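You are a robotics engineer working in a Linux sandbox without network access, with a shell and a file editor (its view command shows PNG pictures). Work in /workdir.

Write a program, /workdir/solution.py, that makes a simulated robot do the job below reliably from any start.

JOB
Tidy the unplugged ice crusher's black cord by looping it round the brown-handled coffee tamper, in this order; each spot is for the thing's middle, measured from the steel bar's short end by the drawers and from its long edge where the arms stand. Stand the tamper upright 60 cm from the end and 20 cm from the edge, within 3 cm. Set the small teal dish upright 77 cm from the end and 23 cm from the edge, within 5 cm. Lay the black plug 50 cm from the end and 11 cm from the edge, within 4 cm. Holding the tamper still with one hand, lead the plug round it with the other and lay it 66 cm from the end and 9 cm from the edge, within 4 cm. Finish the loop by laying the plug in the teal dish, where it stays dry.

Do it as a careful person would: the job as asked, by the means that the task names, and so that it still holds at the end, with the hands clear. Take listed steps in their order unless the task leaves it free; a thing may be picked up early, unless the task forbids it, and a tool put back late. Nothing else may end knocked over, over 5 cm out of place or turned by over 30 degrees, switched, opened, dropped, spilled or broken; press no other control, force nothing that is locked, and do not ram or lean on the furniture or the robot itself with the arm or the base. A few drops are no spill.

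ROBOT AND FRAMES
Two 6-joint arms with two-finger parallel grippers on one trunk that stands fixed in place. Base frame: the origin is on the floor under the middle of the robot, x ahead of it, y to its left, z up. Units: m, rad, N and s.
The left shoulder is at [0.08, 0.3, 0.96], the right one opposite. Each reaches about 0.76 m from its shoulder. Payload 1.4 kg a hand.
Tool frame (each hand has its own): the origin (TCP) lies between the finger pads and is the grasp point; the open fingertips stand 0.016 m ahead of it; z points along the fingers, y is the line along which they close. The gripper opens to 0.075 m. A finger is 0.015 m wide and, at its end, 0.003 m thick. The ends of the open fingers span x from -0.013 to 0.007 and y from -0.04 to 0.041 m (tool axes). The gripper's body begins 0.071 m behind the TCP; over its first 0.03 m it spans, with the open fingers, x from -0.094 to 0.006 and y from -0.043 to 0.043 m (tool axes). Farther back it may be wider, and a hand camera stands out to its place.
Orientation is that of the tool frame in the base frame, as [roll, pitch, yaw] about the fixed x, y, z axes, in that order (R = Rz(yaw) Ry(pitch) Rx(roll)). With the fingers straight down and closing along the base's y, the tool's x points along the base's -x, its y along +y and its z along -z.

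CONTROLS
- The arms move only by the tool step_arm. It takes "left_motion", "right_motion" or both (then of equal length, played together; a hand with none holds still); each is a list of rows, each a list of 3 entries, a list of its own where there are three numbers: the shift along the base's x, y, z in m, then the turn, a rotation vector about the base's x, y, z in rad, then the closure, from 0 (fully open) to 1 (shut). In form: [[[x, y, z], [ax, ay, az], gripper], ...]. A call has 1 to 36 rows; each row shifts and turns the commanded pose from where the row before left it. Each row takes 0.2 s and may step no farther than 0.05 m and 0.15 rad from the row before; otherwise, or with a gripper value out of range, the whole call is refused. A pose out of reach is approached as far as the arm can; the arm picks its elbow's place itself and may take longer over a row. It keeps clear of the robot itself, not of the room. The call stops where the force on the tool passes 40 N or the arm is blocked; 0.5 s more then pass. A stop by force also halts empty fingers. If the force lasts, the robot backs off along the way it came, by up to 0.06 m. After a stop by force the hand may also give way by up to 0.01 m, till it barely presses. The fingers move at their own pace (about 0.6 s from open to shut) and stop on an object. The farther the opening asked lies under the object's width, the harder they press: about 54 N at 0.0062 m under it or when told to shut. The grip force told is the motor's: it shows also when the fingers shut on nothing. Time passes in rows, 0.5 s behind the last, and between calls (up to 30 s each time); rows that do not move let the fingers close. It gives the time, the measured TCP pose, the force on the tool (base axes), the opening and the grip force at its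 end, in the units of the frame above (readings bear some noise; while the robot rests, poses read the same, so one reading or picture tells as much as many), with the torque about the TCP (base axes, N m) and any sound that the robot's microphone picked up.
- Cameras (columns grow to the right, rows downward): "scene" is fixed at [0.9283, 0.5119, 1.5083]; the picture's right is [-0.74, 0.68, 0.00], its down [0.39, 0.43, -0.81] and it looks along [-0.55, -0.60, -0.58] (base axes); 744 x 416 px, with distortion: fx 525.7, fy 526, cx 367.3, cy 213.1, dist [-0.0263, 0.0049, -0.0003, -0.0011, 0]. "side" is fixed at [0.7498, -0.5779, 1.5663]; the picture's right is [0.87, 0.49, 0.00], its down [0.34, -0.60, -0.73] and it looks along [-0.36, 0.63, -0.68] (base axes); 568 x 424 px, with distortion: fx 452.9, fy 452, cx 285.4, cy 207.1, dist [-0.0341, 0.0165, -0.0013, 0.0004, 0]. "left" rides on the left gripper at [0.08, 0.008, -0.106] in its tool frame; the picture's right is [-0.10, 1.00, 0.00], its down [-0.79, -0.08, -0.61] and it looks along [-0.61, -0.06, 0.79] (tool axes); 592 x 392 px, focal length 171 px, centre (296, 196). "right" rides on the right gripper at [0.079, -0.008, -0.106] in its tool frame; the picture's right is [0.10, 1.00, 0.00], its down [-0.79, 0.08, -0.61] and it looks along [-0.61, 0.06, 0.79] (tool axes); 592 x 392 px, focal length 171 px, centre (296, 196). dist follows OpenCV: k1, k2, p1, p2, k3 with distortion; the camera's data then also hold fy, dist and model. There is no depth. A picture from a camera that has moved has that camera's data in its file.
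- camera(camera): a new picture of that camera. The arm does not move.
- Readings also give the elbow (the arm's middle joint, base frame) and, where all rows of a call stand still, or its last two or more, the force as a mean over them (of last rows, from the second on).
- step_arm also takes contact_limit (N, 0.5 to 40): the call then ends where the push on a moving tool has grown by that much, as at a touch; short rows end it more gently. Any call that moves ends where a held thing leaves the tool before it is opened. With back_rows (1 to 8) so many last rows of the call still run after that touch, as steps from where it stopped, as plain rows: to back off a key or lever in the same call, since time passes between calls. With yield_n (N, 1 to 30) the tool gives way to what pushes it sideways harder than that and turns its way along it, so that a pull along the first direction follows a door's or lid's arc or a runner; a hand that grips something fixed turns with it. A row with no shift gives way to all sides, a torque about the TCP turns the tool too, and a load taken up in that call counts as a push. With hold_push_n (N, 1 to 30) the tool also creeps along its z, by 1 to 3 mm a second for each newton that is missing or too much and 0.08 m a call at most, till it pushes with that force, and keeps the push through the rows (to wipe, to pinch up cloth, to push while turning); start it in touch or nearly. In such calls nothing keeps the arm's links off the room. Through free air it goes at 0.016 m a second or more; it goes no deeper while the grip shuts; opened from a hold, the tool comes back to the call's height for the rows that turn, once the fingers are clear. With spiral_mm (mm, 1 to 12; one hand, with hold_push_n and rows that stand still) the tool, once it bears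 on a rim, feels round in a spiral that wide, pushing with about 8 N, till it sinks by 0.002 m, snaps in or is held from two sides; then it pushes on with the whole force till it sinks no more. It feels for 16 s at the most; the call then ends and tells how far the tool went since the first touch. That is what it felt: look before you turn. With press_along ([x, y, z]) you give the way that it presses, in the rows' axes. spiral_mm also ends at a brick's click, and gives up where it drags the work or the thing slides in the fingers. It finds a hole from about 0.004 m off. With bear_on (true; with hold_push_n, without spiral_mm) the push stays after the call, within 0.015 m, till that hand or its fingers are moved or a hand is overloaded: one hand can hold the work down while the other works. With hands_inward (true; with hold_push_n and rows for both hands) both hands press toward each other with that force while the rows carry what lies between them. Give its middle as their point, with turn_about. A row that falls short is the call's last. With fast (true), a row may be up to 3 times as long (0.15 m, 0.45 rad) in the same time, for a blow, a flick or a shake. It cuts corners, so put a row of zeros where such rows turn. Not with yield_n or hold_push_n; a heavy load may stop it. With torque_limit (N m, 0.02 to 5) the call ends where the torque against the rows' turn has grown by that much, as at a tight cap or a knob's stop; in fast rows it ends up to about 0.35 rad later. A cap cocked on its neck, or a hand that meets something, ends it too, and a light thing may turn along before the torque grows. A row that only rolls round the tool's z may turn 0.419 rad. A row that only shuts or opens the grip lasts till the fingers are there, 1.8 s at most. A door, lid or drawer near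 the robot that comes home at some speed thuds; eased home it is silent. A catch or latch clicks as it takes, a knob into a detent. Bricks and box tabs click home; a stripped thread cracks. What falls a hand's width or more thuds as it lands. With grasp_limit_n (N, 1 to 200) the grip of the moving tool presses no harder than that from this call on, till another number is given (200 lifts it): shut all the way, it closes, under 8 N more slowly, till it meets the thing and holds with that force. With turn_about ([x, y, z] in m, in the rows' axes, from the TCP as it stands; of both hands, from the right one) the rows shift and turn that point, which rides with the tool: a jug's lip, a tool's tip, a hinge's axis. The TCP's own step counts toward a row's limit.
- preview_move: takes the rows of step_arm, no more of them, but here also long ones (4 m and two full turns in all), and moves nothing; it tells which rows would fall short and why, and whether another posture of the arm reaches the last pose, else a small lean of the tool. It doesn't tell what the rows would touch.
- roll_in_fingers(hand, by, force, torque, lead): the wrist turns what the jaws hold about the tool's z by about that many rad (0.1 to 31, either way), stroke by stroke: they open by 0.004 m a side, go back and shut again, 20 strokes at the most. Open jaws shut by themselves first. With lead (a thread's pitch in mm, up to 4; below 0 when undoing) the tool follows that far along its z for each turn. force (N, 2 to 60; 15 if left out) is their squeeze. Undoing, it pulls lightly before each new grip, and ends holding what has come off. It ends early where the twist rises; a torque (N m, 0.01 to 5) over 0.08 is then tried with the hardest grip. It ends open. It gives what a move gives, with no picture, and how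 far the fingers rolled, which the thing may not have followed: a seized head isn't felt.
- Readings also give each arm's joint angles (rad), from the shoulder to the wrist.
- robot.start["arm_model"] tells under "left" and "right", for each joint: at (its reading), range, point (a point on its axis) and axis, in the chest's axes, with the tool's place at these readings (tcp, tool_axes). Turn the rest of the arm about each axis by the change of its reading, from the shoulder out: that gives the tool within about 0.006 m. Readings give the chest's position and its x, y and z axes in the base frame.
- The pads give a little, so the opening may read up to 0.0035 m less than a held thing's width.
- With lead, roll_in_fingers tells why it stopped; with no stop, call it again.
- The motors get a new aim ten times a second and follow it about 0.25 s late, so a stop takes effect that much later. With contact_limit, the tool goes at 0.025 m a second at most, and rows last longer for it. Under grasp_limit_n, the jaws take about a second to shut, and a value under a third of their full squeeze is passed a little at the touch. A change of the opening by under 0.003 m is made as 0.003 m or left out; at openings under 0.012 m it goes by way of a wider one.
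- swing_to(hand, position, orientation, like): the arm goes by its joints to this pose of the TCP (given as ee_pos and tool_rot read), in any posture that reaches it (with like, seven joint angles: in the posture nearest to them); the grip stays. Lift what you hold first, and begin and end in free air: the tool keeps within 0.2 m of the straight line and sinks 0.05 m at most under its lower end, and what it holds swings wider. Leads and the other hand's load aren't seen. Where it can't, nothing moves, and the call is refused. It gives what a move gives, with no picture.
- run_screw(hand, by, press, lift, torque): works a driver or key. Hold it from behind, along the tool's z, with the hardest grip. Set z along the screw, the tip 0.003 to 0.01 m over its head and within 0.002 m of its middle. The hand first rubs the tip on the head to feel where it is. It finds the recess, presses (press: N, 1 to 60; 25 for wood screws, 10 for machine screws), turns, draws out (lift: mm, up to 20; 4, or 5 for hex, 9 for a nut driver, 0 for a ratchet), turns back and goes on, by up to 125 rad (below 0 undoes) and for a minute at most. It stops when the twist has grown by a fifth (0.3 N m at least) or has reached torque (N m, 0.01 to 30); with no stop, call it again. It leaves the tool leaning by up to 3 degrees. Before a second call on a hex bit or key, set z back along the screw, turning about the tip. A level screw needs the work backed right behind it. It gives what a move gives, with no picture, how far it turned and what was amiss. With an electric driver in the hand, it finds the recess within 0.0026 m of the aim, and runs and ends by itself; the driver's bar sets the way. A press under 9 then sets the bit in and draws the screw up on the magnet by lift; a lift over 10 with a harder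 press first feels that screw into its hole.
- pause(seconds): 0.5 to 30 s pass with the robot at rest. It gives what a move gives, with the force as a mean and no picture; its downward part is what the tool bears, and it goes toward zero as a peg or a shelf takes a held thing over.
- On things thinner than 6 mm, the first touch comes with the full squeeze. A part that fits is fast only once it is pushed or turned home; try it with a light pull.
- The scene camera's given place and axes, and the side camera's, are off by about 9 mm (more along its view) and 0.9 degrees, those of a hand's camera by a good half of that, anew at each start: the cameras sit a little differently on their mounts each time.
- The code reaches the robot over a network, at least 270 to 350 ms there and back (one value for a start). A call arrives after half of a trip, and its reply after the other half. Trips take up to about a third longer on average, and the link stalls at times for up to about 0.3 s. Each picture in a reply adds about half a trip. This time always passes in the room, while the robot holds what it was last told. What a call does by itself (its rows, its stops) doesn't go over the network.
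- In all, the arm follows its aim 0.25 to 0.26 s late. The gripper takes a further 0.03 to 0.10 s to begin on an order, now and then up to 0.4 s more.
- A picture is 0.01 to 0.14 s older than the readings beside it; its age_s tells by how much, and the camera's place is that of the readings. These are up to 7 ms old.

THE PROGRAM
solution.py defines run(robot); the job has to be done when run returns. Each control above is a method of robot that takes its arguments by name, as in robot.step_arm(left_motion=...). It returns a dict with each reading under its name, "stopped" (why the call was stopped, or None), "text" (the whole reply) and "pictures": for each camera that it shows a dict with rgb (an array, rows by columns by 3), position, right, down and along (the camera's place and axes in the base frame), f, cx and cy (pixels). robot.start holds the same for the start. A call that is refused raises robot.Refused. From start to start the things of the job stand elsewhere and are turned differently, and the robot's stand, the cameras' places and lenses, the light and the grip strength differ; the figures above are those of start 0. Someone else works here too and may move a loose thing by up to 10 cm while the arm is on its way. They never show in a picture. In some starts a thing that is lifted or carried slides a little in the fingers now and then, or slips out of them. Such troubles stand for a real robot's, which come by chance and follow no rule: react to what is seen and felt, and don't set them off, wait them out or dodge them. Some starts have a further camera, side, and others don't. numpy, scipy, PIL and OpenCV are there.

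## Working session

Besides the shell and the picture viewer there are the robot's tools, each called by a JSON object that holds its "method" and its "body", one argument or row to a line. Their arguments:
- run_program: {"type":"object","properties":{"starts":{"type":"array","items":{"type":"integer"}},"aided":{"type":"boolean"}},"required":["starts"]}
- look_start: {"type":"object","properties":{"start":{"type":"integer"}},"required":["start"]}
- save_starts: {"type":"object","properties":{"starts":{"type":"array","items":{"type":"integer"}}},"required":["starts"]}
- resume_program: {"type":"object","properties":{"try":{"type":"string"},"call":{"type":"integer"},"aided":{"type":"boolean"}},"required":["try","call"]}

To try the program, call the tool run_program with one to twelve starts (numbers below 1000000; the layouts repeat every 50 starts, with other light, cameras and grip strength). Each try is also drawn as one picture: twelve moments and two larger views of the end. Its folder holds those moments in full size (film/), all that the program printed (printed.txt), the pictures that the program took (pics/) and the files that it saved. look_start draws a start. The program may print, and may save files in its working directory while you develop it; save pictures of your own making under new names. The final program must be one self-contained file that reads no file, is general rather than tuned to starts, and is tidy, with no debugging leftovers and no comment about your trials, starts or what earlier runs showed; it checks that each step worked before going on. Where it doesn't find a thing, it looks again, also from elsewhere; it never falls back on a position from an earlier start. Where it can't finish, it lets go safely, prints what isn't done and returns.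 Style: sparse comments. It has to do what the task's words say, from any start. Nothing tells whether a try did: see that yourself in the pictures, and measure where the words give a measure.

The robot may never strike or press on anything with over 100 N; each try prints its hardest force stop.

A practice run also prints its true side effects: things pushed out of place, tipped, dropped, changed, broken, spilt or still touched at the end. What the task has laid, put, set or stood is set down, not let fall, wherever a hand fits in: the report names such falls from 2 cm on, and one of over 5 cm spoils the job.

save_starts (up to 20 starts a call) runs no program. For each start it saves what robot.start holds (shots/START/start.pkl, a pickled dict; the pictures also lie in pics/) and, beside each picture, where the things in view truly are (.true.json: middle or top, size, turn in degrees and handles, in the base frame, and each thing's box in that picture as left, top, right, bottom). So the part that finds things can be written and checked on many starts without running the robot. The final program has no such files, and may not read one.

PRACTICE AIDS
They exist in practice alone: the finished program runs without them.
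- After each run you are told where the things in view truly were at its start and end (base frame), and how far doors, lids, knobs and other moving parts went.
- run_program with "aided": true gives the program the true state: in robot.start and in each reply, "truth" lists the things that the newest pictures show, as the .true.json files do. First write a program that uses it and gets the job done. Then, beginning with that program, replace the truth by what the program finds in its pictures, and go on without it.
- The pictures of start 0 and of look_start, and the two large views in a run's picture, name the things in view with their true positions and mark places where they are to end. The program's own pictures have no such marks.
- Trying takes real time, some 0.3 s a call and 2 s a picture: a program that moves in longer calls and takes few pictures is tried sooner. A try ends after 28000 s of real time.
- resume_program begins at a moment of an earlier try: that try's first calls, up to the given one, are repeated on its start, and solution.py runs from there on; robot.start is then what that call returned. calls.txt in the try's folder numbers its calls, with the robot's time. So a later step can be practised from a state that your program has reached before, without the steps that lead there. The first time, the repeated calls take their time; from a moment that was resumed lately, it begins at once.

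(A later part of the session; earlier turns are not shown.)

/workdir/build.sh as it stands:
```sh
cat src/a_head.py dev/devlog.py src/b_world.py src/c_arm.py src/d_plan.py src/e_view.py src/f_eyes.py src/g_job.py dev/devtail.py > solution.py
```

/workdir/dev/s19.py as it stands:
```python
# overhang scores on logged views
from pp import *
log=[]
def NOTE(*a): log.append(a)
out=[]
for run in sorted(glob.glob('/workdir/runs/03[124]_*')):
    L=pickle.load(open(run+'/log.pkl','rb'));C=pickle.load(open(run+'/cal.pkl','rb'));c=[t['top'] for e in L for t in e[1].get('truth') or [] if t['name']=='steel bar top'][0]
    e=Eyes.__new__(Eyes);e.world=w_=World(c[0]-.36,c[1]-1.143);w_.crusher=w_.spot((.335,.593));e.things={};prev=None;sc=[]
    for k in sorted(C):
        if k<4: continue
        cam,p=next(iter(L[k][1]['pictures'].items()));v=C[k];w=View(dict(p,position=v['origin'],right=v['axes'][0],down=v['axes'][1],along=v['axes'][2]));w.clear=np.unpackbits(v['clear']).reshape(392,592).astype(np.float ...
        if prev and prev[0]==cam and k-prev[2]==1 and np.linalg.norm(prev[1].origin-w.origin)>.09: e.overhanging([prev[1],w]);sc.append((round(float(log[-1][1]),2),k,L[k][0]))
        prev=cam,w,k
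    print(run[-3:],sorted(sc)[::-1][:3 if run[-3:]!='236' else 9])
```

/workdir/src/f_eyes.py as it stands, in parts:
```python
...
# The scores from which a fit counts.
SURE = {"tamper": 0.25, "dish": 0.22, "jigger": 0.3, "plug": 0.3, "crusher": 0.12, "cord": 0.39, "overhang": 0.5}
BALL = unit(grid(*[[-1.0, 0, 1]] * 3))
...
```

```bash
cd /workdir; sed -n 291,560p src/g_job.py; cat dev/devlog.py dev/devtail.py; cat dev/n.sh
```

```text
        """A planner that pulls the cord out, turns the plug against its curl and lays it between the arms."""
        def planner(plug):
            twist, (depth, along) = np.degrees(plug.twist), self.world.measures(plug.at)
            most, wish = (max(twist - 230, -60), max(twist - 170, 0 if twist > 40 else -30)) if twist > -30 else (max(twist, -30),) * 2
            if along > 0.58:
                ways = [[(-0.08, 0.66 if arm is self.left else 0.58)] * 2, [(-0.06, 0.7)] * 2]
            elif twist > 40:
                start = [(0.14, 0.41)] * int(depth > 0.2 and twist > 200)
                ways = [start + [(0.02, 0.47), (-0.1, 0.52), (-0.1, 0.56)], start + [(0.03, 0.52), (-0.07, 0.62), (-0.08, 0.68)]]
            else:
                ways = [[(0.04, 0.6)]]
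            ways = [[(place, 0.025, most, 0.3) for place in way] + [(HANDOVER, 0.022, wish, 0.8)] for way in ways]
            return cheapest([self.leading(arm, *ways)(plug), self.drawing(arm, plug)])
        return planner

    def stretching(self, plug):
        """Plans how the left hand pulls the cord out and gives it back, while the right one's fingertips press a bight into it."""
        anchor, rest, best = self.world.anchor, [(REST, 0.015, -60, 0.6)], (0.012, None)
        for direction in np.radians([163, 156, 149]):
            way = [(self.world.measures(anchor + (CORD + RELIEF) * heading(direction)), 0.02, -45, 1), ((0.13, 0.61), 0.02, -70, 0.6)]
            move = self.leading(self.left, way + [((0.16, 0.57), 0.02, -70, 0.2)] + rest, way + rest,
                                [way[0], ((0.08, 0.6), 0.02, -70, 0.6)] + rest)(plug)
            if move is None:
                continue
            taut, bent = move.marks[2:4]
            index = np.r_[taut, taut, taut:bent + 1, bent]
            ends = (move.track + RELIEF * heading(plug.twist + move.spins))[index]
            span, near, far = apart(ends, anchor), 0.21, np.linspace(0.19, 0.18, len(index))
            angle = np.arccos(np.clip((near ** 2 + span ** 2 - far ** 2) / (2 * near * span), -1, 1))
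            tips = anchor + near * heading(bearing(ends - anchor) + angle)
            tips[:2] = anchor + near * heading(bearing(ends[0] - anchor) - 0.35)
            tips[-1] += 0.05 * unit(unit(anchor - tips[-1]) + unit(ends[-1] - tips[-1]))
            tips[:, 2] = TOP + 0.07 * (np.arange(len(tips)) == 0)
            gap, move.poke = self.plan.poke(self.right, tips, (move.p[index], move.R[index]))
            if gap > 0.022:
                return move
            best = max(best, (gap, move), key=lambda option: option[0])
        return best[1]

    def hand_over(self):
        for attempt in range(7):
            plug = self.things["plug"]
            if plug.twist < np.radians(80 + 12 * attempt) and self.world.measures(plug.at)[1] > 0.56 and self.stretching(plug):
                return
            TAG(f"hand{attempt}")  #DEV
            moves = {arm: self.unwinding(arm)(plug) for arm in (self.right, self.left)[:1 + (attempt > 0)]}
            arm = min(moves, key=lambda arm: moves[arm].cost if moves[arm] else np.inf)
            with suppress(NoMove):
                self.move(arm, "plug", self.unwinding(arm))
            self.inspect(arm)
            self.home(arm)
        raise Trouble("the cord could not be unwound")

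    def press_bight(self, move):
        """Sets the right hand's shut fingertips on the bar beyond the taut cord, and draws them across as the left gives way."""
        left, right, rig = self.left, self.right, self.rig
        p, R = move.poke
        aim = p[1] - 0.014 * UP
        rig.straight(right, p[1] + 0.025 * UP, R[1], tries=1)
        rig.straight(right, aim, R[1], CREEP, tries=1)
        NOTE("over", right.pose[0][2] - aim[2])  #DEV
        rig.straight(right, right.pose[0] + max(right.pose[0][2] - aim[2] - 0.007, 0) * UP, R[1], CREEP, tries=1)
        p[:, 2] += right.pose[0][2] - p[1, 2]
        stopped = rig.together({right: (p[2:-1], R[2:-1]), left: move.part(*move.marks[2:4])}, 0.011)
        NOTE("lag", right.pose[0] - p[-2], left.pose[0] - move.p[move.marks[3]], stopped)  #DEV
        SEE("push")  #DEV
        loose = right.pose[0] + p[-1] - p[-2] + 0.012 * UP
        rig.straight(right, loose, right.leant(loose + 0.04 * UP, R[-1], 0.012), within=0.025, tries=2)
        self.withdraw(right, 0.04)

    def bend_cord(self):
        left, right, rig = self.left, self.right, self.rig
        move = self.take(left, "plug", self.stretching)
        reached = move.marks[2]
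        move.p[reached] += 0.015 * unit((move.track[reached] - self.world.anchor) * [1, 1, 0])
        if not self.carry(left, "plug", move.part(1, reached)):
            self.break_off(left, "plug", move)
            return
        SEE("taut")  #DEV
        self.world.straightened = True
        plug = self.things.pop("plug")
        try:
            rig.fingers(right, 0, 10)
            with suppress(Trouble):
                self.go(right, *(poses[0] for poses in move.poke))
                self.press_bight(move)
                reached = move.marks[3]
            self.home(right)
            rig.fingers(right, OPEN)
        finally:
            self.things["plug"] = plug
            self.put(left, "plug", move, reached)

    def match_arms(self, by_left, by_right):
        """Takes up the difference between the two hands' sightings of one thing."""
        offset = (by_left - by_right) * [0.4, 0.7, 0]
        NOTE("offset", offset)  #DEV
        if apart(by_left, by_right) < 0.022:
            self.left.offset += offset
            for name in SPOTS:
                self.things[name].at = self.things[name].at - offset

    def make_bight(self):
        """Lays the cord so that it passes the tamper's spot on the side toward the short end."""
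        world, spot = self.world, self.world.spot(TAMPER_SPOT)
        for _ in range(4):
            self.hand_over()
            TAG("bend")  #DEV
            self.bend_cord()
            seen = self.find(self.left, "plug").at
            self.home(self.left)
            self.inspect(self.right, (0.2, 0.4))
            self.home(self.right)
            if world.cord is None:
                if apart(seen, world.spot(REST)) < 0.05:
                    return
            elif self.looped(spot) and apart(world.cord, spot).min() > 0.04:
                return self.match_arms(seen, self.things["plug"].at)
        raise Trouble("the cord could not be laid round the tamper's spot")

    # ---- the steps

    def misplaced(self, name):
        return apart(self.things[name].at, self.world.spot(SPOTS[name][0])) > SPOTS[name][1]

    def stand(self, name):
        for _ in range(5):
            if not self.misplaced(name):
                return
            self.shift(name, self.world.spot(SPOTS[name][2]))
        raise Trouble(f"the {name} is not on its spot")

    def lay_at(self, spot, aim, ways):
        """Lays the plug with the right hand; tells whether it lies on the spot."""
        for attempt in range(4):
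            try:
                miss = self.world.measures(self.move(self.right, "plug", self.leading(self.right, *ways(aim))).at) - spot
            except NoMove:
                break
            SEE()  #DEV
            if np.linalg.norm(miss) < 0.024 + 0.003 * attempt:
                return True
            if np.linalg.norm(miss) < 0.07:
                aim = aim - np.clip(0.5 * miss, -0.02, 0.02)
        return apart(self.things["plug"].at, self.world.spot(spot)) < 0.033

    def lay_first(self):
        def ways(aim):
            return [[(over, 0.015, -50, 0.05), (aim, 0.012, -50, 0.3)] for over in ((0.225, 0.435), (0.2, 0.44), (0.16, 0.46))]
        self.home(self.left)
        if not self.lay_at(FIRST_SPOT, np.array([0.115, 0.495]), ways):
            raise Trouble("the plug could not be laid on its first spot")

    def hold_tamper(self, aims):
        """Takes hold of the tamper; gives the first aim for the plug at which both hands have room."""
        chosen = None

        def planner(tamper):
            nonlocal chosen
            if self.misplaced("tamper"):
                return None
            holds = [(self.plan.hold(self.left, tamper, self.right, self.row(self.things["plug"], aim, 0, -65, 1.5)), aim, rank)
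                     for rank, aim in enumerate(aims)]
            hold, chosen, _ = min((h for h in holds if h[0]), key=lambda h: h[0].cost + 1.2 * h[2], default=(None,) * 3)
            return hold

        for _ in range(3):
            self.stand("tamper")
            try:
                self.take(self.left, "tamper", planner, 20)
                return np.array(chosen)
            except NoMove:
                continue
        raise Trouble("the tamper could not be held")

    def lead_round(self):
        def ways(aim):
            start = [((0.085, 0.58), 0.012, -60, 0.1)] * int(self.world.measures(self.things["plug"].at)[1] < 0.56)
            return [start + detour + [(aim, 0.012, -65, 0.5)] for detour in ([(aim + (-0.05, 0.01), 0.012, -60, 0.1)], [])]
        aims = np.array([(0.078, 0.664), (0.07, 0.653), (0.072, 0.64)])
        for _ in range(3):
            aim = self.hold_tamper(aims)
            NOTE("aim", aim)  #DEV
            laid = self.lay_at(SECOND_SPOT, aim, ways)
            self.home(self.right)
            self.release(self.left, OPEN)
            if laid:
                return
            miss = self.world.measures(self.things["plug"].at) - SECOND_SPOT
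            aims -= np.clip(0.5 * miss, -0.015, 0.015) * (np.linalg.norm(miss) < 0.07)
            self.lay_first()
            self.home(self.right)
        raise Trouble("the plug could not be laid on its second spot")

    def lay_in_dish(self):
        def planner(plug):
            way = [((0.15, 0.75), 0.045, -90, 0.2), (self.world.measures(self.things["dish"].at), 0.045, -115, 1.5)]
            return self.leading(self.left, way, way[1:], floor=DISH_FLOOR + 0.008, into=("dish",))(plug)
        for _ in range(5):
            if "plug" in self.things:
                self.put(self.left, "plug", self.take(self.left, "plug", planner), rise=0.025)
            inside = self.plug_in_dish()
            SEE()  #DEV
            if inside:
                self.things.pop("plug", None)
            else:
                self.inspect(self.left)
            if not self.looped(self.things["tamper"].at):
                raise Trouble("the cord does not go round the tamper")
            if inside and not any(map(self.misplaced, SPOTS)):
                return
            for name in SPOTS:
                self.stand(name)
        raise Trouble("the plug is not in the dish")

    def attempt(self):
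        self.done = 0
        TAG("park")  #DEV
        self.park_tamper()
        self.make_bight()
        for name in SPOTS:
            TAG(name)  #DEV
            self.stand(name)
            self.done += 1
        for step, arm in ((self.lay_first, self.right), (self.lead_round, self.left)):
            TAG(f"S{self.done + 1}")  #DEV
            step()
            self.check(arm)
            self.done += 1
        TAG("S5")  #DEV
        self.lay_in_dish()
        self.done += 1

    def run(self):
        self.survey()
        TAG("start")  #DEV
        self.inspect(self.right)
        self.home(self.right)
        try:
            self.attempt()
        except Unlooped:
            self.home(self.left)
            self.attempt()

    def stand_clear(self):
        for arm in self.arms:
            if arm.closure > 0:
                self.release(arm, OPEN)
        for arm in self.arms:
            self.home(arm)


STEPS = ("stand the tamper", "set the dish", "lay the plug on its first spot", "lead it round the tamper", "lay it in the dish")


def run(robot):
    job = Job(robot)
    for part in (job.run, job.stand_clear):
        try:
            part()
        except (Trouble, robot.Refused) as trouble:
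            print("Stopped:", trouble)
    if job.done < len(STEPS):
        print("Not done:", "; ".join(STEPS[job.done:]))
import pickle, time
_LOG=[]; _TRUTH={}; _OUT=open('notes.txt','w'); _LAST=[None]; _CAL={}; _TAG=['']; _NOW=[()]; _J=[None]; _OUTS={}
NAMES={'tamper':'coffee tamper','dish':'olive dish','plug':'ice crusher plug','jigger':'copper jigger'}
def LOG(kind,who,n,reply):
    _N[0]+=kind!='start' and not(kind=='step' and _LAST[0] and _LAST[0]['text']==reply['text'])
    for t in reply.get('truth') or []: _TRUTH[t['name']]=t
    if kind=='pic': _LOG.append((_TAG[0],reply,_LAST[0])); _NOW[0]=[t['name'] for t in reply.get('truth') or []]
    else:
        _LAST[0]={k:v for k,v in reply.items() if k not in('pictures','arm_model')}
        if kind=='start': _LOG.append(('start',reply,_LAST[0]))
        extra=[l for l in reply['text'].split('\n') if not l.startswith(('left_','right_','clock','chest','left joints','right joints','pictures'))]
        if who: NOTE(' ',kind,who,n,'t',reply['clock'],reply[who+'_ee_pos'],'F',reply[who+'_force'],'w',reply[who+'_gripper_width'],reply[who+'_grip_force'],reply['stopped'] or '',*extra)
def NOTE(*a):
    print(*[np.round(x,3) if isinstance(x,(np.ndarray,float)) else x for x in a],file=_OUT,flush=True)
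_N=[0]
class _P(pickle.Pickler):
    def persistent_id(s,o):
        if isinstance(o,type) and globals().get(o.__name__) is o and o.__module__==__name__: return o.__name__
        if o is _J[0].rig.robot: return 'robot'
def TAG(t):
    _TAG[0]=t; NOTE('==',t,'call',_N[0])
    if t in('park','hand0','hand1','bend','S3','S4','S5'):
        for c in _J[0].eyes.cameras.values(): c.fingers=[np.mean(c.fingers,0)]*len(c.fingers)
        _P(open(f'state_{t}_{_N[0]}.pkl','wb')).dump((_J[0],_TRUTH))
def KEEP(w,arm):
    _CAL[len(_LOG)-1]=dict(origin=w.origin,axes=w.axes,clear=np.packbits(w.clear>0),turned=w.turned,support=w.support,pose=arm.pose,saw=[])
def UV(at): return (_J[0].world.measures(np.array(at))*1000).round().astype(int)
def SAW(th,old,course=None):
    k=max(_CAL);_CAL[k]['saw'].append(dict(th.__dict__,course=course,old=old and old.at));e=''
    if NAMES[th.name] in _NOW[0]: e='err '+str(((th.at-_TRUTH[NAMES[th.name]]['centre'])[:2]*1000).round())
    NOTE('saw',k,th.name,round(th.score,2),UV(th.at),'was',old and UV(old.at),'' if th.twist is None else round(np.degrees(th.twist)),e)
def SEE(sub=None):
    j=_J[0];tag=_TAG[0]
    if sub: _TAG[0]=tag+' '+sub
    j.rig.picture('scene');_TAG[0]=tag
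    if sub=='down' and tag=='S5' and _TRUTH: print('arch',UV(_TRUTH['ice crusher cord']['centre']),round(2000*(_TRUTH['ice crusher cord']['centre'][2]-TOP)))
    if sub: return
    p=j.things.get('plug');a=[tag,UV(p.at),'th',round(np.degrees(p.twist))] if p else [tag]
    if _TRUTH:
        c=_TRUTH['steel bar top']['top'];o=np.array([c[0]-.375,c[1]-1.143,TOP]);f=lambda n:((np.array(_TRUTH[NAMES[n]]['centre'])-o)*1000).round().astype(int)
        a+=['true',f('plug')]+(['tamper',f('tamper')[:2],'dish',f('dish')[:2]] if tag=='S5' else [])
    elif tag=='S5': a+=['tamper',UV(j.things['tamper'].at),'dish',UV(j.things['dish'].at)]
    NOTE(*a)
    if tag[0]=='S': _OUTS[tag]=a
    else: print(*a)
def DUMP(): [print(*a) for a in _OUTS.values()];pickle.dump(_LOG,open("log.pkl","wb"));pickle.dump(_CAL,open("cal.pkl","wb"))
_run=run
def _resume(robot):
    import json,glob
    spec=json.load(open('/workdir/dev/resume.json'))
    class U(pickle.Unpickler):
        def persistent_load(s,n): return robot if n=='robot' else globals()[n]
    job,truth=U(open(spec['state'],'rb')).load();_J[0]=job;_TRUTH.update(truth);_TAG[0]=spec['state'].split('_')[-2];LOG('start',None,0,robot.start)
    try: exec(spec['code'],globals(),dict(job=job))
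    except Trouble as t: print('Stopped:',t)
def run(robot):
    try: (_resume if robot.start['clock']>0 else _run)(robot)
    finally: DUMP()
grep -v "^  step\|^   lag" /workdir/runs/$1/notes.txt | cut -c1-170
```

```bash
cd /workdir; sh build.sh; cat dev/pp.py | head -20; sed -i 's/^def NOTE(\*a): log.append(a)/import pp; pp.NOTE=lambda *a: log.append(a)/' dev/s19.py; cd dev; OMP_NUM_THREADS=1 timeout 500 python3 s19.py
```

```text
import sys; sys.path.insert(0,'/workdir/dev')
from common import *
import time,types
def patched(s):
    for e in filter(None,os.environ.get('SUB','').split(';;')): s=s.replace(*e.split('=>'))
    return s
def NOTE(*a): pass
def LOG(*a): pass
KEEP=SAW=LOG
for f in('a_head.py','b_world.py','c_arm.py','d_plan.py','e_view.py','f_eyes.py'):
    if os.path.exists('/workdir/src/'+f): exec(compile(patched(open('/workdir/src/'+f).read()),f,'exec'))
NAMES={'tamper':'coffee tamper','dish':'olive dish','plug':'ice crusher plug','jigger':'copper jigger'}
RUNS=[os.path.basename(d) for r in('020','021','022','018','019') for d in sorted(glob.glob(f'/workdir/runs/{r}_*')) if '54' not in d]
def calibrate(run):
    st=pickle.load(open(f'/workdir/runs/{run}/log.pkl','rb'))[0][1];rig=Rig(types.SimpleNamespace(start=st))
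    cams={s:Camera(rig.arms[s],st['pictures'][s]) for s in SIDES};out={}
    for v in views(run):
        if v['k']==0: continue
        rig.note(v['last']);w=cams[v['cam']].view(v['pic']);mate=rig.arms[SIDES[v['cam']=='left']]
        out[v['k']]=dict(origin=w.origin,axes=w.axes,clear=np.packbits(w.clear>0),turned=w.turned,support=w.support,mate=mate.balls(*mate.pose,mate.width),pose=rig.arms[v['cam']].pose)
254 [(0.47, 26, 'hand1'), (0.44, 24, 'hand1'), (0.25, 76, 'S5')]
295 [(0.25, 91, 'S5'), (0.25, 87, 'S5'), (0.25, 84, 'S4')]
296 [(0.25, 108, 'S5'), (0.25, 107, 'S5'), (0.25, 106, 'S5')]
223 [(0.25, 59, 'S5'), (0.25, 42, 'S3'), (0.25, 32, 'dish')]
224 [(0.25, 63, 'S5'), (0.25, 49, 'S4'), (0.25, 42, 'S3')]
225 [(0.26, 8, 'start'), (0.25, 79, 'S5'), (0.25, 73, 'S4')]
226 [(0.25, 60, 'S5'), (0.25, 54, 'S4'), (0.25, 44, 'S3')]
228 [(0.25, 75, 'S5'), (0.25, 69, 'S4'), (0.25, 54, 'S3')]
230 [(0.25, 61, 'S5'), (0.25, 57, 'S5'), (0.25, 54, 'S4')]
231 [(0.25, 79, 'S5'), (0.25, 73, 'S4'), (0.25, 67, 'S4')]
232 [(0.25, 63, 'S5'), (0.25, 59, 'S5'), (0.25, 56, 'S4')]
233 [(0.41, 26, 'bend'), (0.25, 17, 'hand0'), (0.25, 16, 'hand0')]
234 [(0.25, 33, 'dish'), (0.25, 26, 'bend'), (0.25, 17, 'hand0')]
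235 [(0.25, 64, 'S5'), (0.25, 57, 'S4'), (0.25, 42, 'S3')]
236 [(0.8, 18, 'hand0'), (0.8, 17, 'hand0'), (0.78, 46, 'bend'), (0.76, 47, 'bend'), (0.75, 22, 'hand0'), (0.75, 20, 'hand0'), (0.72, 48, 'bend'), (0.72, 44, 'bend'), (0.67, 16, 'hand0')]
237 [(0.25, 60, 'S5'), (0.25, 54, 'S4'), (0.25, 44, 'S3')]
238 [(0.25, 64, 'S5'), (0.25, 60, 'S5'), (0.25, 57, 'S4')]
```

```bash
cd /workdir; sed -i 's/"overhang": 0.5}/"overhang": 0.55}/' src/f_eyes.py; sh build.sh; python3 -c "import ast;ast.parse(open('solution.py').read())"
```

```text
(no output)
```

{"method": "run_program", "body": {
  "starts": [236,233,234],
  "aided": true
}}

```text
start 236: the program ran to its end; ended at 517 s after 274 calls; force stops 0; side effects: none; picture: runs/035_start236/film.png
truly, at the start (base frame, m): coffee tamper middle [0.508, 0.076, 0.944], turned -104.0 degrees; steel bar top top [0.78, 0.4, 0.9], turned -90.0 degrees; olive dish middle [0.502, 0.247, 0.918], turned -50.0 degrees; ice crusher plug middle [0.691, -0.306, 0.921], turned -135.0 degrees; copper jigger middle [0.5, -0.45, 0.943], turned 90.0 degrees; ice crusher cord middle [0.636, -0.182, 0.916]; spoon drawer middle [0.623, -0.45, 0.722], slid to 0.0 (shut 0.0, open 0.46); ice maker flap middle [0.391, 0.615, 0.671], turned to -0.0 degrees (shut 0.0, open 95.0)
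truly, at the end (base frame, m): coffee tamper middle [0.611, -0.15, 0.944], turned -135.0 degrees; steel bar top top [0.78, 0.4, 0.9], turned -90.0 degrees; olive dish middle [0.642, 0.029, 0.918], turned -48.0 degrees; ice crusher plug middle [0.639, 0.022, 0.927], turned 5.0 degrees; copper jigger middle [0.5, -0.45, 0.943], turned 90.0 degrees; ice crusher cord middle [0.621, -0.124, 0.944]; lid middle [0.512, 0.278, 0.711], turned -89.0 degrees
truly, parts that move: spoon drawer slides from 0 (shut) to 460 (open) mm: 0 at the start, 0 to 0 on the way, 0 at the end; ice maker flap turns from 0 (shut) to 95 (open) degrees: -0 at the start, -0 to -0 on the way, -0 at the end; ice crusher hopper drawer slides from 0 (shut) to 170 (open) mm: 0 at the start, 0 to 0 on the way, 0 at the end; ice crusher switch turns from 0 (shut) to 44 (open) degrees: -0 at the start, -0 to -0 on the way, -0 at the end
start [285 443] th 134 true [286 437  21]
carry d pose is now the measured one
hand0 [ 75 737] th 23 true [ 75 733  20]
bend [ 61 596] th 14 true [ 62 593  20]
arch [222 626] 104
S3 [101 493] th -12 true [101 490  19]
S4 [ 73 661] th -35 true [ 70 659  21]
S5 [233 783] th -66 true [234 765  27] tamper [206 593] dish [237 772]

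start 233: the program ran to its end; ended at 491 s after 256 calls; force stops 0; side effects: none; picture: runs/035_start233/film.png
truly, at the start (base frame, m): coffee tamper middle [0.461, 0.027, 0.944], turned 164.0 degrees; steel bar top top [0.78, 0.45, 0.9], turned -90.0 degrees; olive dish middle [0.544, 0.268, 0.918], turned 9.0 degrees; ice crusher plug middle [0.529, -0.307, 0.921], turned -132.0 degrees; copper jigger middle [0.5, -0.4, 0.943], turned 90.0 degrees; ice crusher cord middle [0.571, -0.16, 0.914]; spoon drawer middle [0.623, -0.4, 0.722], slid to 0.0 (shut 0.0, open 0.46); ice maker flap middle [0.391, 0.665, 0.671], turned to -0.0 degrees (shut 0.0, open 95.0)
truly, at the end (base frame, m): coffee tamper middle [0.609, -0.088, 0.944], turned 140.0 degrees; steel bar top top [0.78, 0.45, 0.9], turned -90.0 degrees; olive dish middle [0.625, 0.085, 0.918], turned 6.0 degrees; ice crusher plug middle [0.624, 0.082, 0.92], turned -33.0 degrees; copper jigger middle [0.5, -0.4, 0.943], turned 90.0 degrees; ice crusher cord middle [0.611, -0.082, 0.972]; lid middle [0.515, 0.238, 0.711], turned -92.0 degrees
truly, parts that move: spoon drawer slides from 0 (shut) to 460 (open) mm: 0 at the start, 0 to 0 on the way, 0 at the end; ice maker flap turns from 0 (shut) to 95 (open) degrees: -0 at the start, -0 to -0 on the way, -0 at the end; ice crusher hopper drawer slides from 0 (shut) to 170 (open) mm: 0 at the start, 0 to 0 on the way, 0 at the end
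start [125 380] th 139 true [124 386  21]
hand0 [ 48 769] th -53 true [ 47 776  16]
bend [ 84 578] th -79 true [ 84 586  16]
arch [213 606] 154
S3 [105 511] th -79 true [104 517  20]
S4 [ 86 660] th -87 true [ 82 662  16]
S5 [224 775] th -104 true [219 775  20] tamper [204 605] dish [220 778]

start 234: the program ran to its end; ended at 456 s after 249 calls; force stops 0; side effects: none; picture: runs/035_start234/film.png
truly, at the start (base frame, m): coffee tamper middle [0.474, -0.038, 0.944], turned -155.0 degrees; steel bar top top [0.73, 0.45, 0.9], turned -90.0 degrees; olive dish middle [0.563, 0.309, 0.918], turned -43.0 degrees; ice crusher plug middle [0.504, -0.317, 0.921], turned 139.0 degrees; copper jigger middle [0.45, -0.4, 0.943], turned 90.0 degrees; ice crusher cord middle [0.575, -0.155, 0.914]; spoon drawer middle [0.573, -0.4, 0.722], slid to 0.0 (shut 0.0, open 0.46); juice carton middle [0.462, 0.328, 0.596], turned -89.0 degrees; juice carton middle [0.465, 0.238, 0.596], turned -92.0 degrees; juice carton middle [0.462, 0.121, 0.596], turned -93.0 degrees; ice maker flap middle [0.341, 0.665, 0.671], turned to -0.0 degrees (shut 0.0, open 95.0); juice cupboard door middle [0.36, 0.139, 0.474], turned to 0.0 degrees (shut 0.0, open 105.0)
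truly, at the end (base frame, m): coffee tamper middle [0.559, -0.089, 0.944], turned -173.0 degrees; steel bar top top [0.73, 0.45, 0.9], turned -90.0 degrees; olive dish middle [0.595, 0.096, 0.918], turned -30.0 degrees; ice crusher plug middle [0.588, 0.092, 0.925], turned -56.0 degrees; copper jigger middle [0.45, -0.4, 0.943], turned 90.0 degrees; ice crusher cord middle [0.56, -0.074, 0.935]; teaspoon middle [0.442, -0.275, 0.692], turned -78.0 degrees
truly, parts that move: spoon drawer slides from 0 (shut) to 460 (open) mm: 0 at the start, 0 to 0 on the way, 0 at the end; ice maker flap turns from 0 (shut) to 95 (open) degrees: -0 at the start, -0 to -0 on the way, -0 at the end; juice cupboard door turns from 0 (shut) to 105 (open) degrees: 0 at the start, 0 to 0 on the way, 0 at the end; ice crusher hopper drawer slides from 0 (shut) to 170 (open) mm: 0 at the start, 0 to 0 on the way, 0 at the end; napkin drawer slides from 0 (shut) to 460 (open) mm: 0 at the start, 0 to 0 on the way, 0 at the end
start [149 373] th 49 true [149 376  21]
hand0 [ 61 750] th -51 true [ 64 755  21]
bend [ 90 592] th -82 true [ 92 597  20]
arch [208 618] 84
S3 [113 506] th -85 true [115 509  16]
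S4 [ 92 665] th -92 true [ 93 669  21]
S5 [229 782] th -118 true [233 785  25] tamper [204 604] dish [240 789]
```

```bash
cd /workdir; grep -n "measured one" runs/035_start236/notes.txt | cut -c1-400; sh dev/n.sh 035_start236 | sed -n 10,50p
```

```text
37:  step left 11 t 68.5 [0.5847, 0.1163, 0.9971] F [0.2, 0.0, 1.4] w 0.0 36.4 stopped in row 9 (left hand): the held thing left the tool; the commanded pose is now the measured one stopped in row 9 (left hand): the held thing left the tool; the commanded pose is now the measured one
saw 7 plug 0.39 [283 440] was [286 440] 131 err [-2.  1.]
cord 0.34 132 plug 131
saw 7 plug 0.39 [283 440] was None 131 err [-2.  1.]
saw 8 plug 0.4 [285 443] was [283 440] 134 err [0. 4.]
cord 0.44 132 plug 134
saw 8 plug 0.4 [285 443] was None 134 err [0. 4.]
start [285 443] th 134 true [286 437  21]
== park call 20
plan tamper left 0.0 tilt 46.0 y [0.035 0.999 0.   ]
saw 10 tamper 0.5 [101 819] was [103 820]  err [-1. -2.]
saw 13 tamper 0.41 [138 848] was [179 864]  err [-1. -2.]
plan tamper left 0.0 tilt 46.0 y [0.242 0.97  0.   ]
saw 14 tamper 0.51 [140 848] was [138 848]  err [ 1. -2.]
saw 17 tamper 0.47 [203 877] was [203 879]  err [ 0. -1.]
== hand0 call 52
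twists [134. 124.   4.   4.  14.  54.  54.] lean [ 0.  0. 23. 37. 37. 11. 11.] 18.522
twists [141. 141. 101. 101.] lean [0. 3. 6. 6.] 6.132
bite 30 38.532
twists [159. 159. 109. 109.] lean [ 0.  0. 10. 10.] 9.208
bite 27 43.408
twists [142. 142.  92.  92.] lean [0. 5. 8. 8.] 9.341
bite 24 45.341
twists [86. 86. 86. 86.] lean [0. 0. 0. 0.] 9.429
bite 21 47.229
twists [48. 48. -2. -2.] lean [0. 0. 0. 0.] 5.476
bite 18 45.076
twists [21. 21. 11. 11.] lean [0. 0. 0. 0.] 4.715
bite 15 46.115
twists [-44. -44.  -4.  -4.] lean [0. 0. 0. 0.] 4.614
bite 12 47.814
twists [134. 124.   4.   4.  14.  54.  54.] lean [ 0.  0. 23. 37. 37. 11. 11.] 18.522
twists [141. 141. 101. 101.] lean [0. 3. 6. 6.] 6.132
bite 30 38.532
twists [159. 159. 109. 109.] lean [ 0.  0. 10. 10.] 9.208
bite 27 43.408
twists [142. 142.  92.  92.] lean [0. 5. 8. 8.] 9.341
bite 24 45.341
twists [86. 86. 86. 86.] lean [0. 0. 0. 0.] 9.429
bite 21 47.229
twists [48. 48. -2. -2.] lean [0. 0. 0. 0.] 5.476
bite 18 45.076
```

View /workdir/runs/035_start236/film.png

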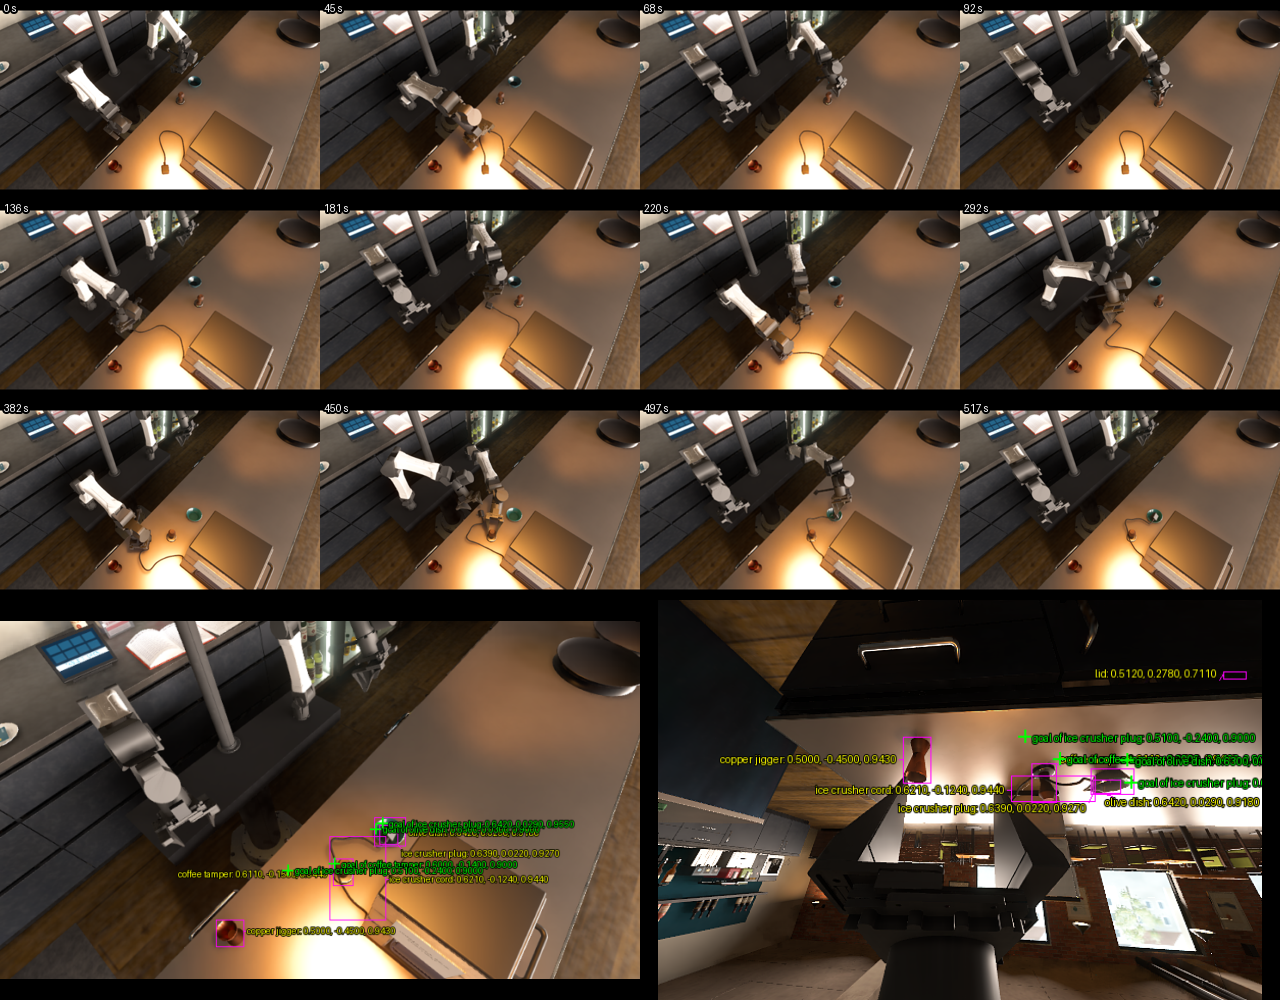

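```bash
cd /workdir; cat dev/sc.py; cat dev/zc.py; S=2 python3 dev/sc.py "035_start233:bend taut,bend push,bend down,S3,S4,S5" 2>&1 | tail -3
```

```text
# sc.py RUN[:tagfilter]... : enlarged crops round the cord from the scene pictures (and steep hand views with H=1)
from pp import *
ims=[];S=int(os.environ.get('S',210))
for a in sys.argv[1:]:
    run,_,flt=a.partition(':');run=glob.glob(f'/workdir/runs/*{run}')[-1]
    L=pickle.load(open(run+'/log.pkl','rb'));C=pickle.load(open(run+'/cal.pkl','rb'));c=None
    for k,e in enumerate(L):
        for t in e[1].get('truth') or []:
            if t['name']=='steel bar top': c=np.array([t['top'][0]-.375,t['top'][1]-1.143,TOP])
    if c is None: c=np.array(json.load(open(run+'/origin.json'))+[TOP])
    for k,e in enumerate(L):
        if k==0 or flt and not any(e[0].startswith(f) or f==str(k) for f in flt.split(',')): continue
        cam,p=next(iter(e[1]['pictures'].items()))
        if cam=='scene' and not os.environ.get('H'):
            q=proj(p,c+[.18,.56,.03])[0];r=.27*p['f']/np.linalg.norm(c+[.18,.56,.03]-p['position'])
            im=cv2.warpAffine(p['rgb'],np.array([[S/r/2,0,S/2-q[0]*S/r/2],[0,S/r/2,S*.42-q[1]*S/r/2]]),(S,int(S*.84)),flags=cv2.INTER_CUBIC)
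        elif cam!='scene' and os.environ.get('H') and k in C and (C[k]['origin'][2]>1.12 or str(k) in flt.split(',')):
            v=C[k];w=View(dict(p,position=v['origin'],right=v['axes'][0],down=v['axes'][1],along=v['axes'][2]))
            P=c+grid(np.linspace(.38,-.04,int(S*.76)),np.linspace(.85,.3,S),[.01]);im=View.sample(p['rgb'],w.project(P).reshape(-1,S,2))
        else: continue
        im=(255*(im/255.)**.7).astype(np.uint8);cv2.putText(im,f"{k} {e[0]}",(2,11),0,.4,(255,255,0),1);ims.append(im)
save('/workdir/view/m.png',tile(ims,1280//S))
# zc.py RUN:tags ... : hand views re-aimed at the plug, upright
from pp import *
ims=[];S=int(os.environ.get('S',256));R=float(os.environ.get('R',.16));N=int(os.environ.get('N',99))
for a in sys.argv[1:]:
    run,_,flt=a.partition(':');run=os.path.basename(glob.glob(f'/workdir/runs/*{run}')[-1]);n=0
    L=pickle.load(open(f'/workdir/runs/{run}/log.pkl','rb'));C=pickle.load(open(f'/workdir/runs/{run}/cal.pkl','rb'));at=None
    ks=[k for p in flt.split(',') if p[:1].isdigit() for k in range(int(p.split('-')[0]),int(p.split('-')[-1])+1)]
    for k,e in enumerate(L):
        t=[t for t in e[1].get('truth') or [] if t['name']=='ice crusher plug']
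        s=[s for s in C.get(k,{}).get('saw',[]) if s['name']=='plug' and s['score']>.3]
        at=np.array(t[0]['centre']) if t else s[-1]['at']+.02*UP if s else at
        if k not in C or at is None or not(k in ks or e[0] in flt.split(',')): continue
        n+=1
        if n>N: break
        p=next(iter(e[1]['pictures'].values()));v=C[k];w=View(dict(p,position=v['origin'],right=v['axes'][0],down=v['axes'][1],along=v['axes'][2]))
        d=np.linalg.norm(at-w.origin);ray=(at-w.origin)/d;side=unit(np.cross(ray,unit(UP+[.7,0,0])));dn=np.cross(ray,side);r=min(R,.7*d)
        g=grid(np.linspace(-r*.75,r*.75,S*3//4),np.linspace(-r,r,S));q=w.project(at+g@np.array([dn,side])).reshape(-1,S,2).astype(np.float32)
        im=(255*(cv2.remap(p['rgb'],q,None,cv2.INTER_CUBIC)/255.)**.7).astype(np.uint8)
        if not os.environ.get('BARE'):
          for s in v['saw']:
            if s['course'] is not None:
                c=s['course']-w.origin;c=c*(d/(c@ray))[:,None]
                for x,y in zip(c@side,c@dn): cv2.circle(im,(int(S/2+x/r*S/2),int(S*3/8+y/r*S/2)),1,(255,0,255),-1)
        cv2.putText(im,f"{run[9:]} {k} {e[0]}",(2,11),0,.4,(255,255,0),1);ims.append(im)
save('/workdir/view/m.png',tile(ims,1280//S))
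```

```bash
cd /workdir; S=320 python3 dev/sc.py 035_start233:bend,S 035_start234:S5 035_start236:S5 2>&1 | tail -3
```

```text
(no output)
```

View /workdir/view/m.png

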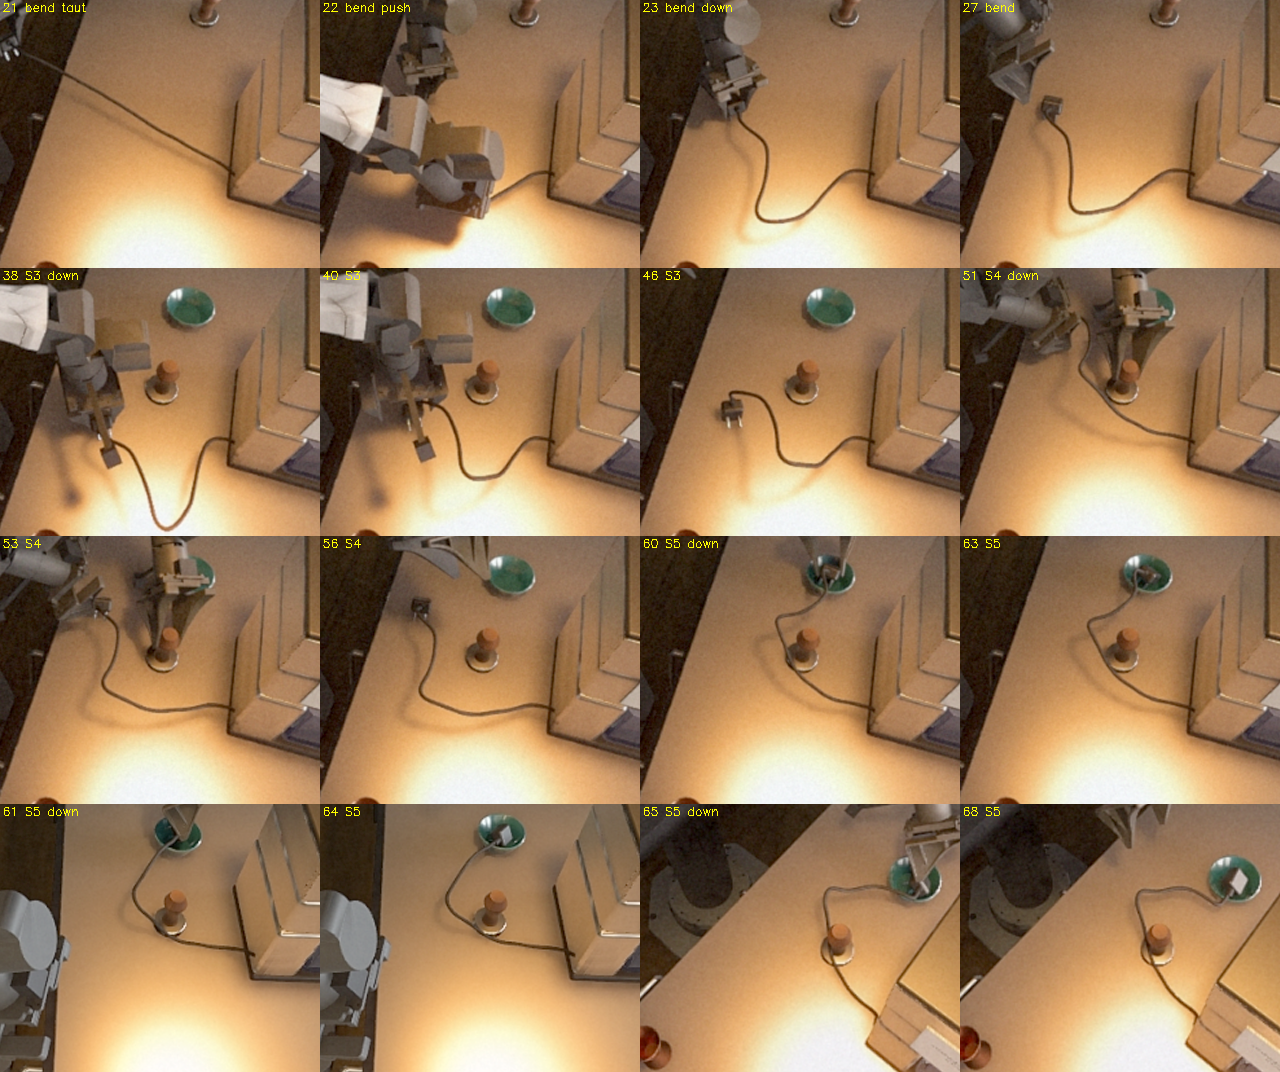

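```bash
cd /workdir/dev; cat s13.py s14.py s15.py; OMP_NUM_THREADS=1 python3 s14.py 032 034 035
```

```text
from pp import *
for run in sorted(sum((glob.glob(f'/workdir/runs/{a}*') for a in sys.argv[1:]),[])):
    L=pickle.load(open(run+'/log.pkl','rb'));C=pickle.load(open(run+'/cal.pkl','rb'));out={}
    for k in sorted(C):
        for s in C[k]['saw']:
            if s['course'] is not None: out[L[k][0]]=s
    T={t['name']:t for e in L for t in e[1].get('truth') or []};c=T['ice crusher cord']
    f=lambda t:' '.join('%3d'%z for z in 1000*(out[t]['course'][4:33:5,2]-TOP))+' tw%4d'%np.degrees(winding(out[t]['course'])) if t in out else '-'
    print(run[-3:],'bend',f('bend'),'| S4',f('S4'),'| end z',round(1000*(c['centre'][2]-TOP)),(1000*np.array(c.get('size',0))).round())
from pp import *
for run in sorted(sum((glob.glob(f'/workdir/runs/{a}*') for a in sys.argv[1:]),[])):
    L=pickle.load(open(run+'/log.pkl','rb'));out={}
    for e in L:
        T={t['name']:t for t in e[1].get('truth') or []}
        if 'ice crusher cord' in T and 'scene' in e[1]['pictures']: out[e[0]]=round(1000*(T['ice crusher cord']['centre'][2]-TOP))
    print(run[-3:],' '.join('%3s'%out.get(t,'-') for t in ('start','hand0 down','hand0','hand1','bend taut','bend push','bend down','bend','S3 down','S3','S4 down','S4','S5 down','S5')))
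print([t for e in L for t in e[1].get('truth') or [] if t['name']=='ice crusher plug'][-1])
from pp import *
for run in sorted(sum((glob.glob(f'/workdir/runs/{a}*') for a in sys.argv[1:]),[])):
    L=pickle.load(open(run+'/log.pkl','rb'));C=pickle.load(open(run+'/cal.pkl','rb'));out={};tw={}
    for e in L:
        T={t['name']:t for t in e[1].get('truth') or []}
        if 'ice crusher plug' in T and 'scene' in e[1]['pictures']: out[e[0]]=T['ice crusher plug'].get('tilt',0)
    for k in sorted(C):
        for s in C[k]['saw']:
            if s['course'] is not None: tw[L[k][0]]=(round(np.degrees(s['twist'])),round(np.degrees(np.arctan2(s['axes'][2,0],s['axes'][2,2]))),round(np.degrees(np.arcsin(-s['axes'][2,1]))))
    print(run[-3:],' '.join('%3s'%out.get(t,'-') for t in ('start','hand0 down','hand0','hand1 down','hand1','bend taut','bend down','bend','S3','S4','S5')),*[tw.get(t,'') for t in('start','hand0','hand1','bend')])
223  14  16  30   -  55  61  70  64  67  61  65  63  68  62
224  15  36  16   -  19  19  14  14  14  14  14  26  37  41
225  15  14  15  31  53  64  77  71  63  65  56  70  75  70
226  14  15  14   -  27  19  19  37  41  37  31  33  34  34
228   9  10  10  10  16  16   9  10  10  10  10  10  13  21
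230  12  18  13   -  17  24  13  12  11  12  12  13  27  41
231  14  38  36  38  40  50  72  46  47  47  36  36  36  61
232  14  38  20   -  29  22  18  15  14  16  15  21  32  39
233  14  18  13   -  24  21  17  15   -   -   -   -   -   -
234  14  15  14   -  26  19  16  37  40  41   -   -   -   -
235  15  24  16   -  34  27  25  40  35  42  33  38  37  38
236  16  14  14  14   -   -   -   -   -   -   -   -   -   -
237  15  15  13   -  29  29  17  14  13  14  14  13  16  16
238  14  15  14   -  22  18  17  34  37  35  38  31  36  33
233  14  20  34   -  56  57  64  68  76  97  91  69  77  72
234  14  16  14   -  34  17  15  34  40  42  43  32  42  35
236  16  13  13   -  22  16  25  31  34  36  34  28  52  44
{'name': 'ice crusher plug', 'centre': [0.639, 0.022, 0.927], 'size': [0.036, 0.04, 0.043], 'yaw': 5.0, 'tilt': 42, 'foot_top_z': [0.897, 0.956]}
```

```bash
cd /workdir/dev; OMP_NUM_THREADS=1 python3 s15.py 032 034 035; OMP_NUM_THREADS=1 python3 s13.py 032 034 035; cd ..; S=320 python3 dev/sc.py 035_start233:start,hand 032_start223:start,hand,"bend taut" 034_start231:start,hand,"bend taut"
```

```text
223   9   9  40   -   -  41  40  45  45  45  37 (124, 0, -6) (-50, -3, 42)  (-103, 2, 39)
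224  27  17  26   -   -  27  27  27  27  70  71 (211, -3, -28) (0, 0, -25)  (-73, -6, -26)
225   4   6   4  16  45  46  45  45  43  45  41 (155, 3, 6) (131, 9, 1) (-64, -2, 47) (-84, -3, 45)
226   7   5   7   -   -   7   7  90  90  90  90 (68, 4, -4) (-36, -6, -7)  (-57, -96, 22)
228  26  29  27  18  27  30  30  27  27  27  22 (-75, 4, -24) (-90, 7, -27) (-78, 2, -31) (-63, -6, -26)
230  27  29  28   -   -  30  30  28  28  46  66 (235, 2, -22) (12, -3, -32)  (-63, -4, -29)
231  26  33  60  64  54  85  85  90 180 180 102 (170, -4, -26) (57, 53, 11) (-16, -10, 18) (-87, 91, 0)
232  20  24   6   -   -   7   7  12  15  53  44 (173, -1, -23) (1, -3, -5)  (-58, -4, -12)
233   8   4  14   -   -  36  35  43   -   -   - (138, 12, -14) (-2, 0, -18)  (-29, 29, -31)
234   5  11   3   -   -   7   9  90  90   -   - (49, 0, -4) (-45, 60, -8)  (-49, -90, 18)
235   0  32   8   -   -  10  11  90  90  90  90 (54, 2, 3) (-29, 64, 8)  (-43, -92, 20)
236   7  47  47   -  47   -   -   -   -   -   - (135, 0, -4) (-15, -77, 59)  
237   1  12   7   -   -   5  11   2   2   6   4 (17, 0, 4) (-53, 0, -9)  (-60, -4, -1)
238   3   7   7   -   -  14  14  53  51  61  62 (30, -9, -2) (-59, 46, -4)  (-92, -52, 22)
233   8  20  45   -   -  45  33  45  90  45  45 (139, -5, -6) (-53, -3, 46)  (-79, -5, 45)
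234   5  12   3   -   -   6   5  44  45  47  56 (49, -1, -2) (-51, 1, -2)  (-82, -34, 33)
236   7  23  20   -   -  18  25  59  66  55  42 (134, 2, -5) (23, 1, -21)  (14, -60, -13)
223 bend  35  43  69  80  78  72 tw-108 | S4  35  47  73  80  78  76 tw-108 | end z 62 0
224 bend  15   6  11  16  24   8 tw -83 | S4  10   6  26  47  28  21 tw-100 | end z 41 0
225 bend  34  46  59  67  65  57 tw -68 | S4  48  68  82  90  86  78 tw-108 | end z 70 0
226 bend  19   3  27  57  50  54 tw -67 | S4  17   3  27  56  35  41 tw -68 | end z 34 0
228 bend  13   3   3   3   3   3 tw -60 | S4   8   7  11   7  12   8 tw -75 | end z 21 0
230 bend  17   3   5  15  16   5 tw -76 | S4   2   2   2  19   3   3 tw -92 | end z 41 0
231 bend  42  45  73  61  31   8 tw -83 | S4  28  37  63  55  36  15 tw -92 | end z 61 0
232 bend  13   3   7  17  12   7 tw -60 | S4  15   9  18  39  21  12 tw -60 | end z 39 0
233 bend  22   9  14  23  13   5 tw -43 | S4 - | end z 17 0
234 bend  27  16  36   5  20  42 tw 292 | S4 - | end z 41 0
235 bend  10   3  32  58  54  47 tw -19 | S4   9   2  27  52  53  47 tw -68 | end z 38 0
236 bend - | S4 - | end z 14 0
237 bend   8   5   6   3   6  22 tw -52 | S4   8   7   3   7  13  22 tw -60 | end z 16 0
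238 bend  16   2  23  53  48  56 tw-107 | S4  20   3  21  52  46  40 tw -83 | end z 33 0
233 bend  44  45  64  85  90  71 tw -51 | S4  42  54  80  94  82  76 tw -92 | end z 72 0
234 bend  20   3  10  24  43  46 tw -75 | S4  18   5  11  38  47  58 tw -92 | end z 35 0
236 bend  29   3  26  57  39  28 tw  12 | S4  17   3  29  53  35  23 tw -27 | end z 44 0
```

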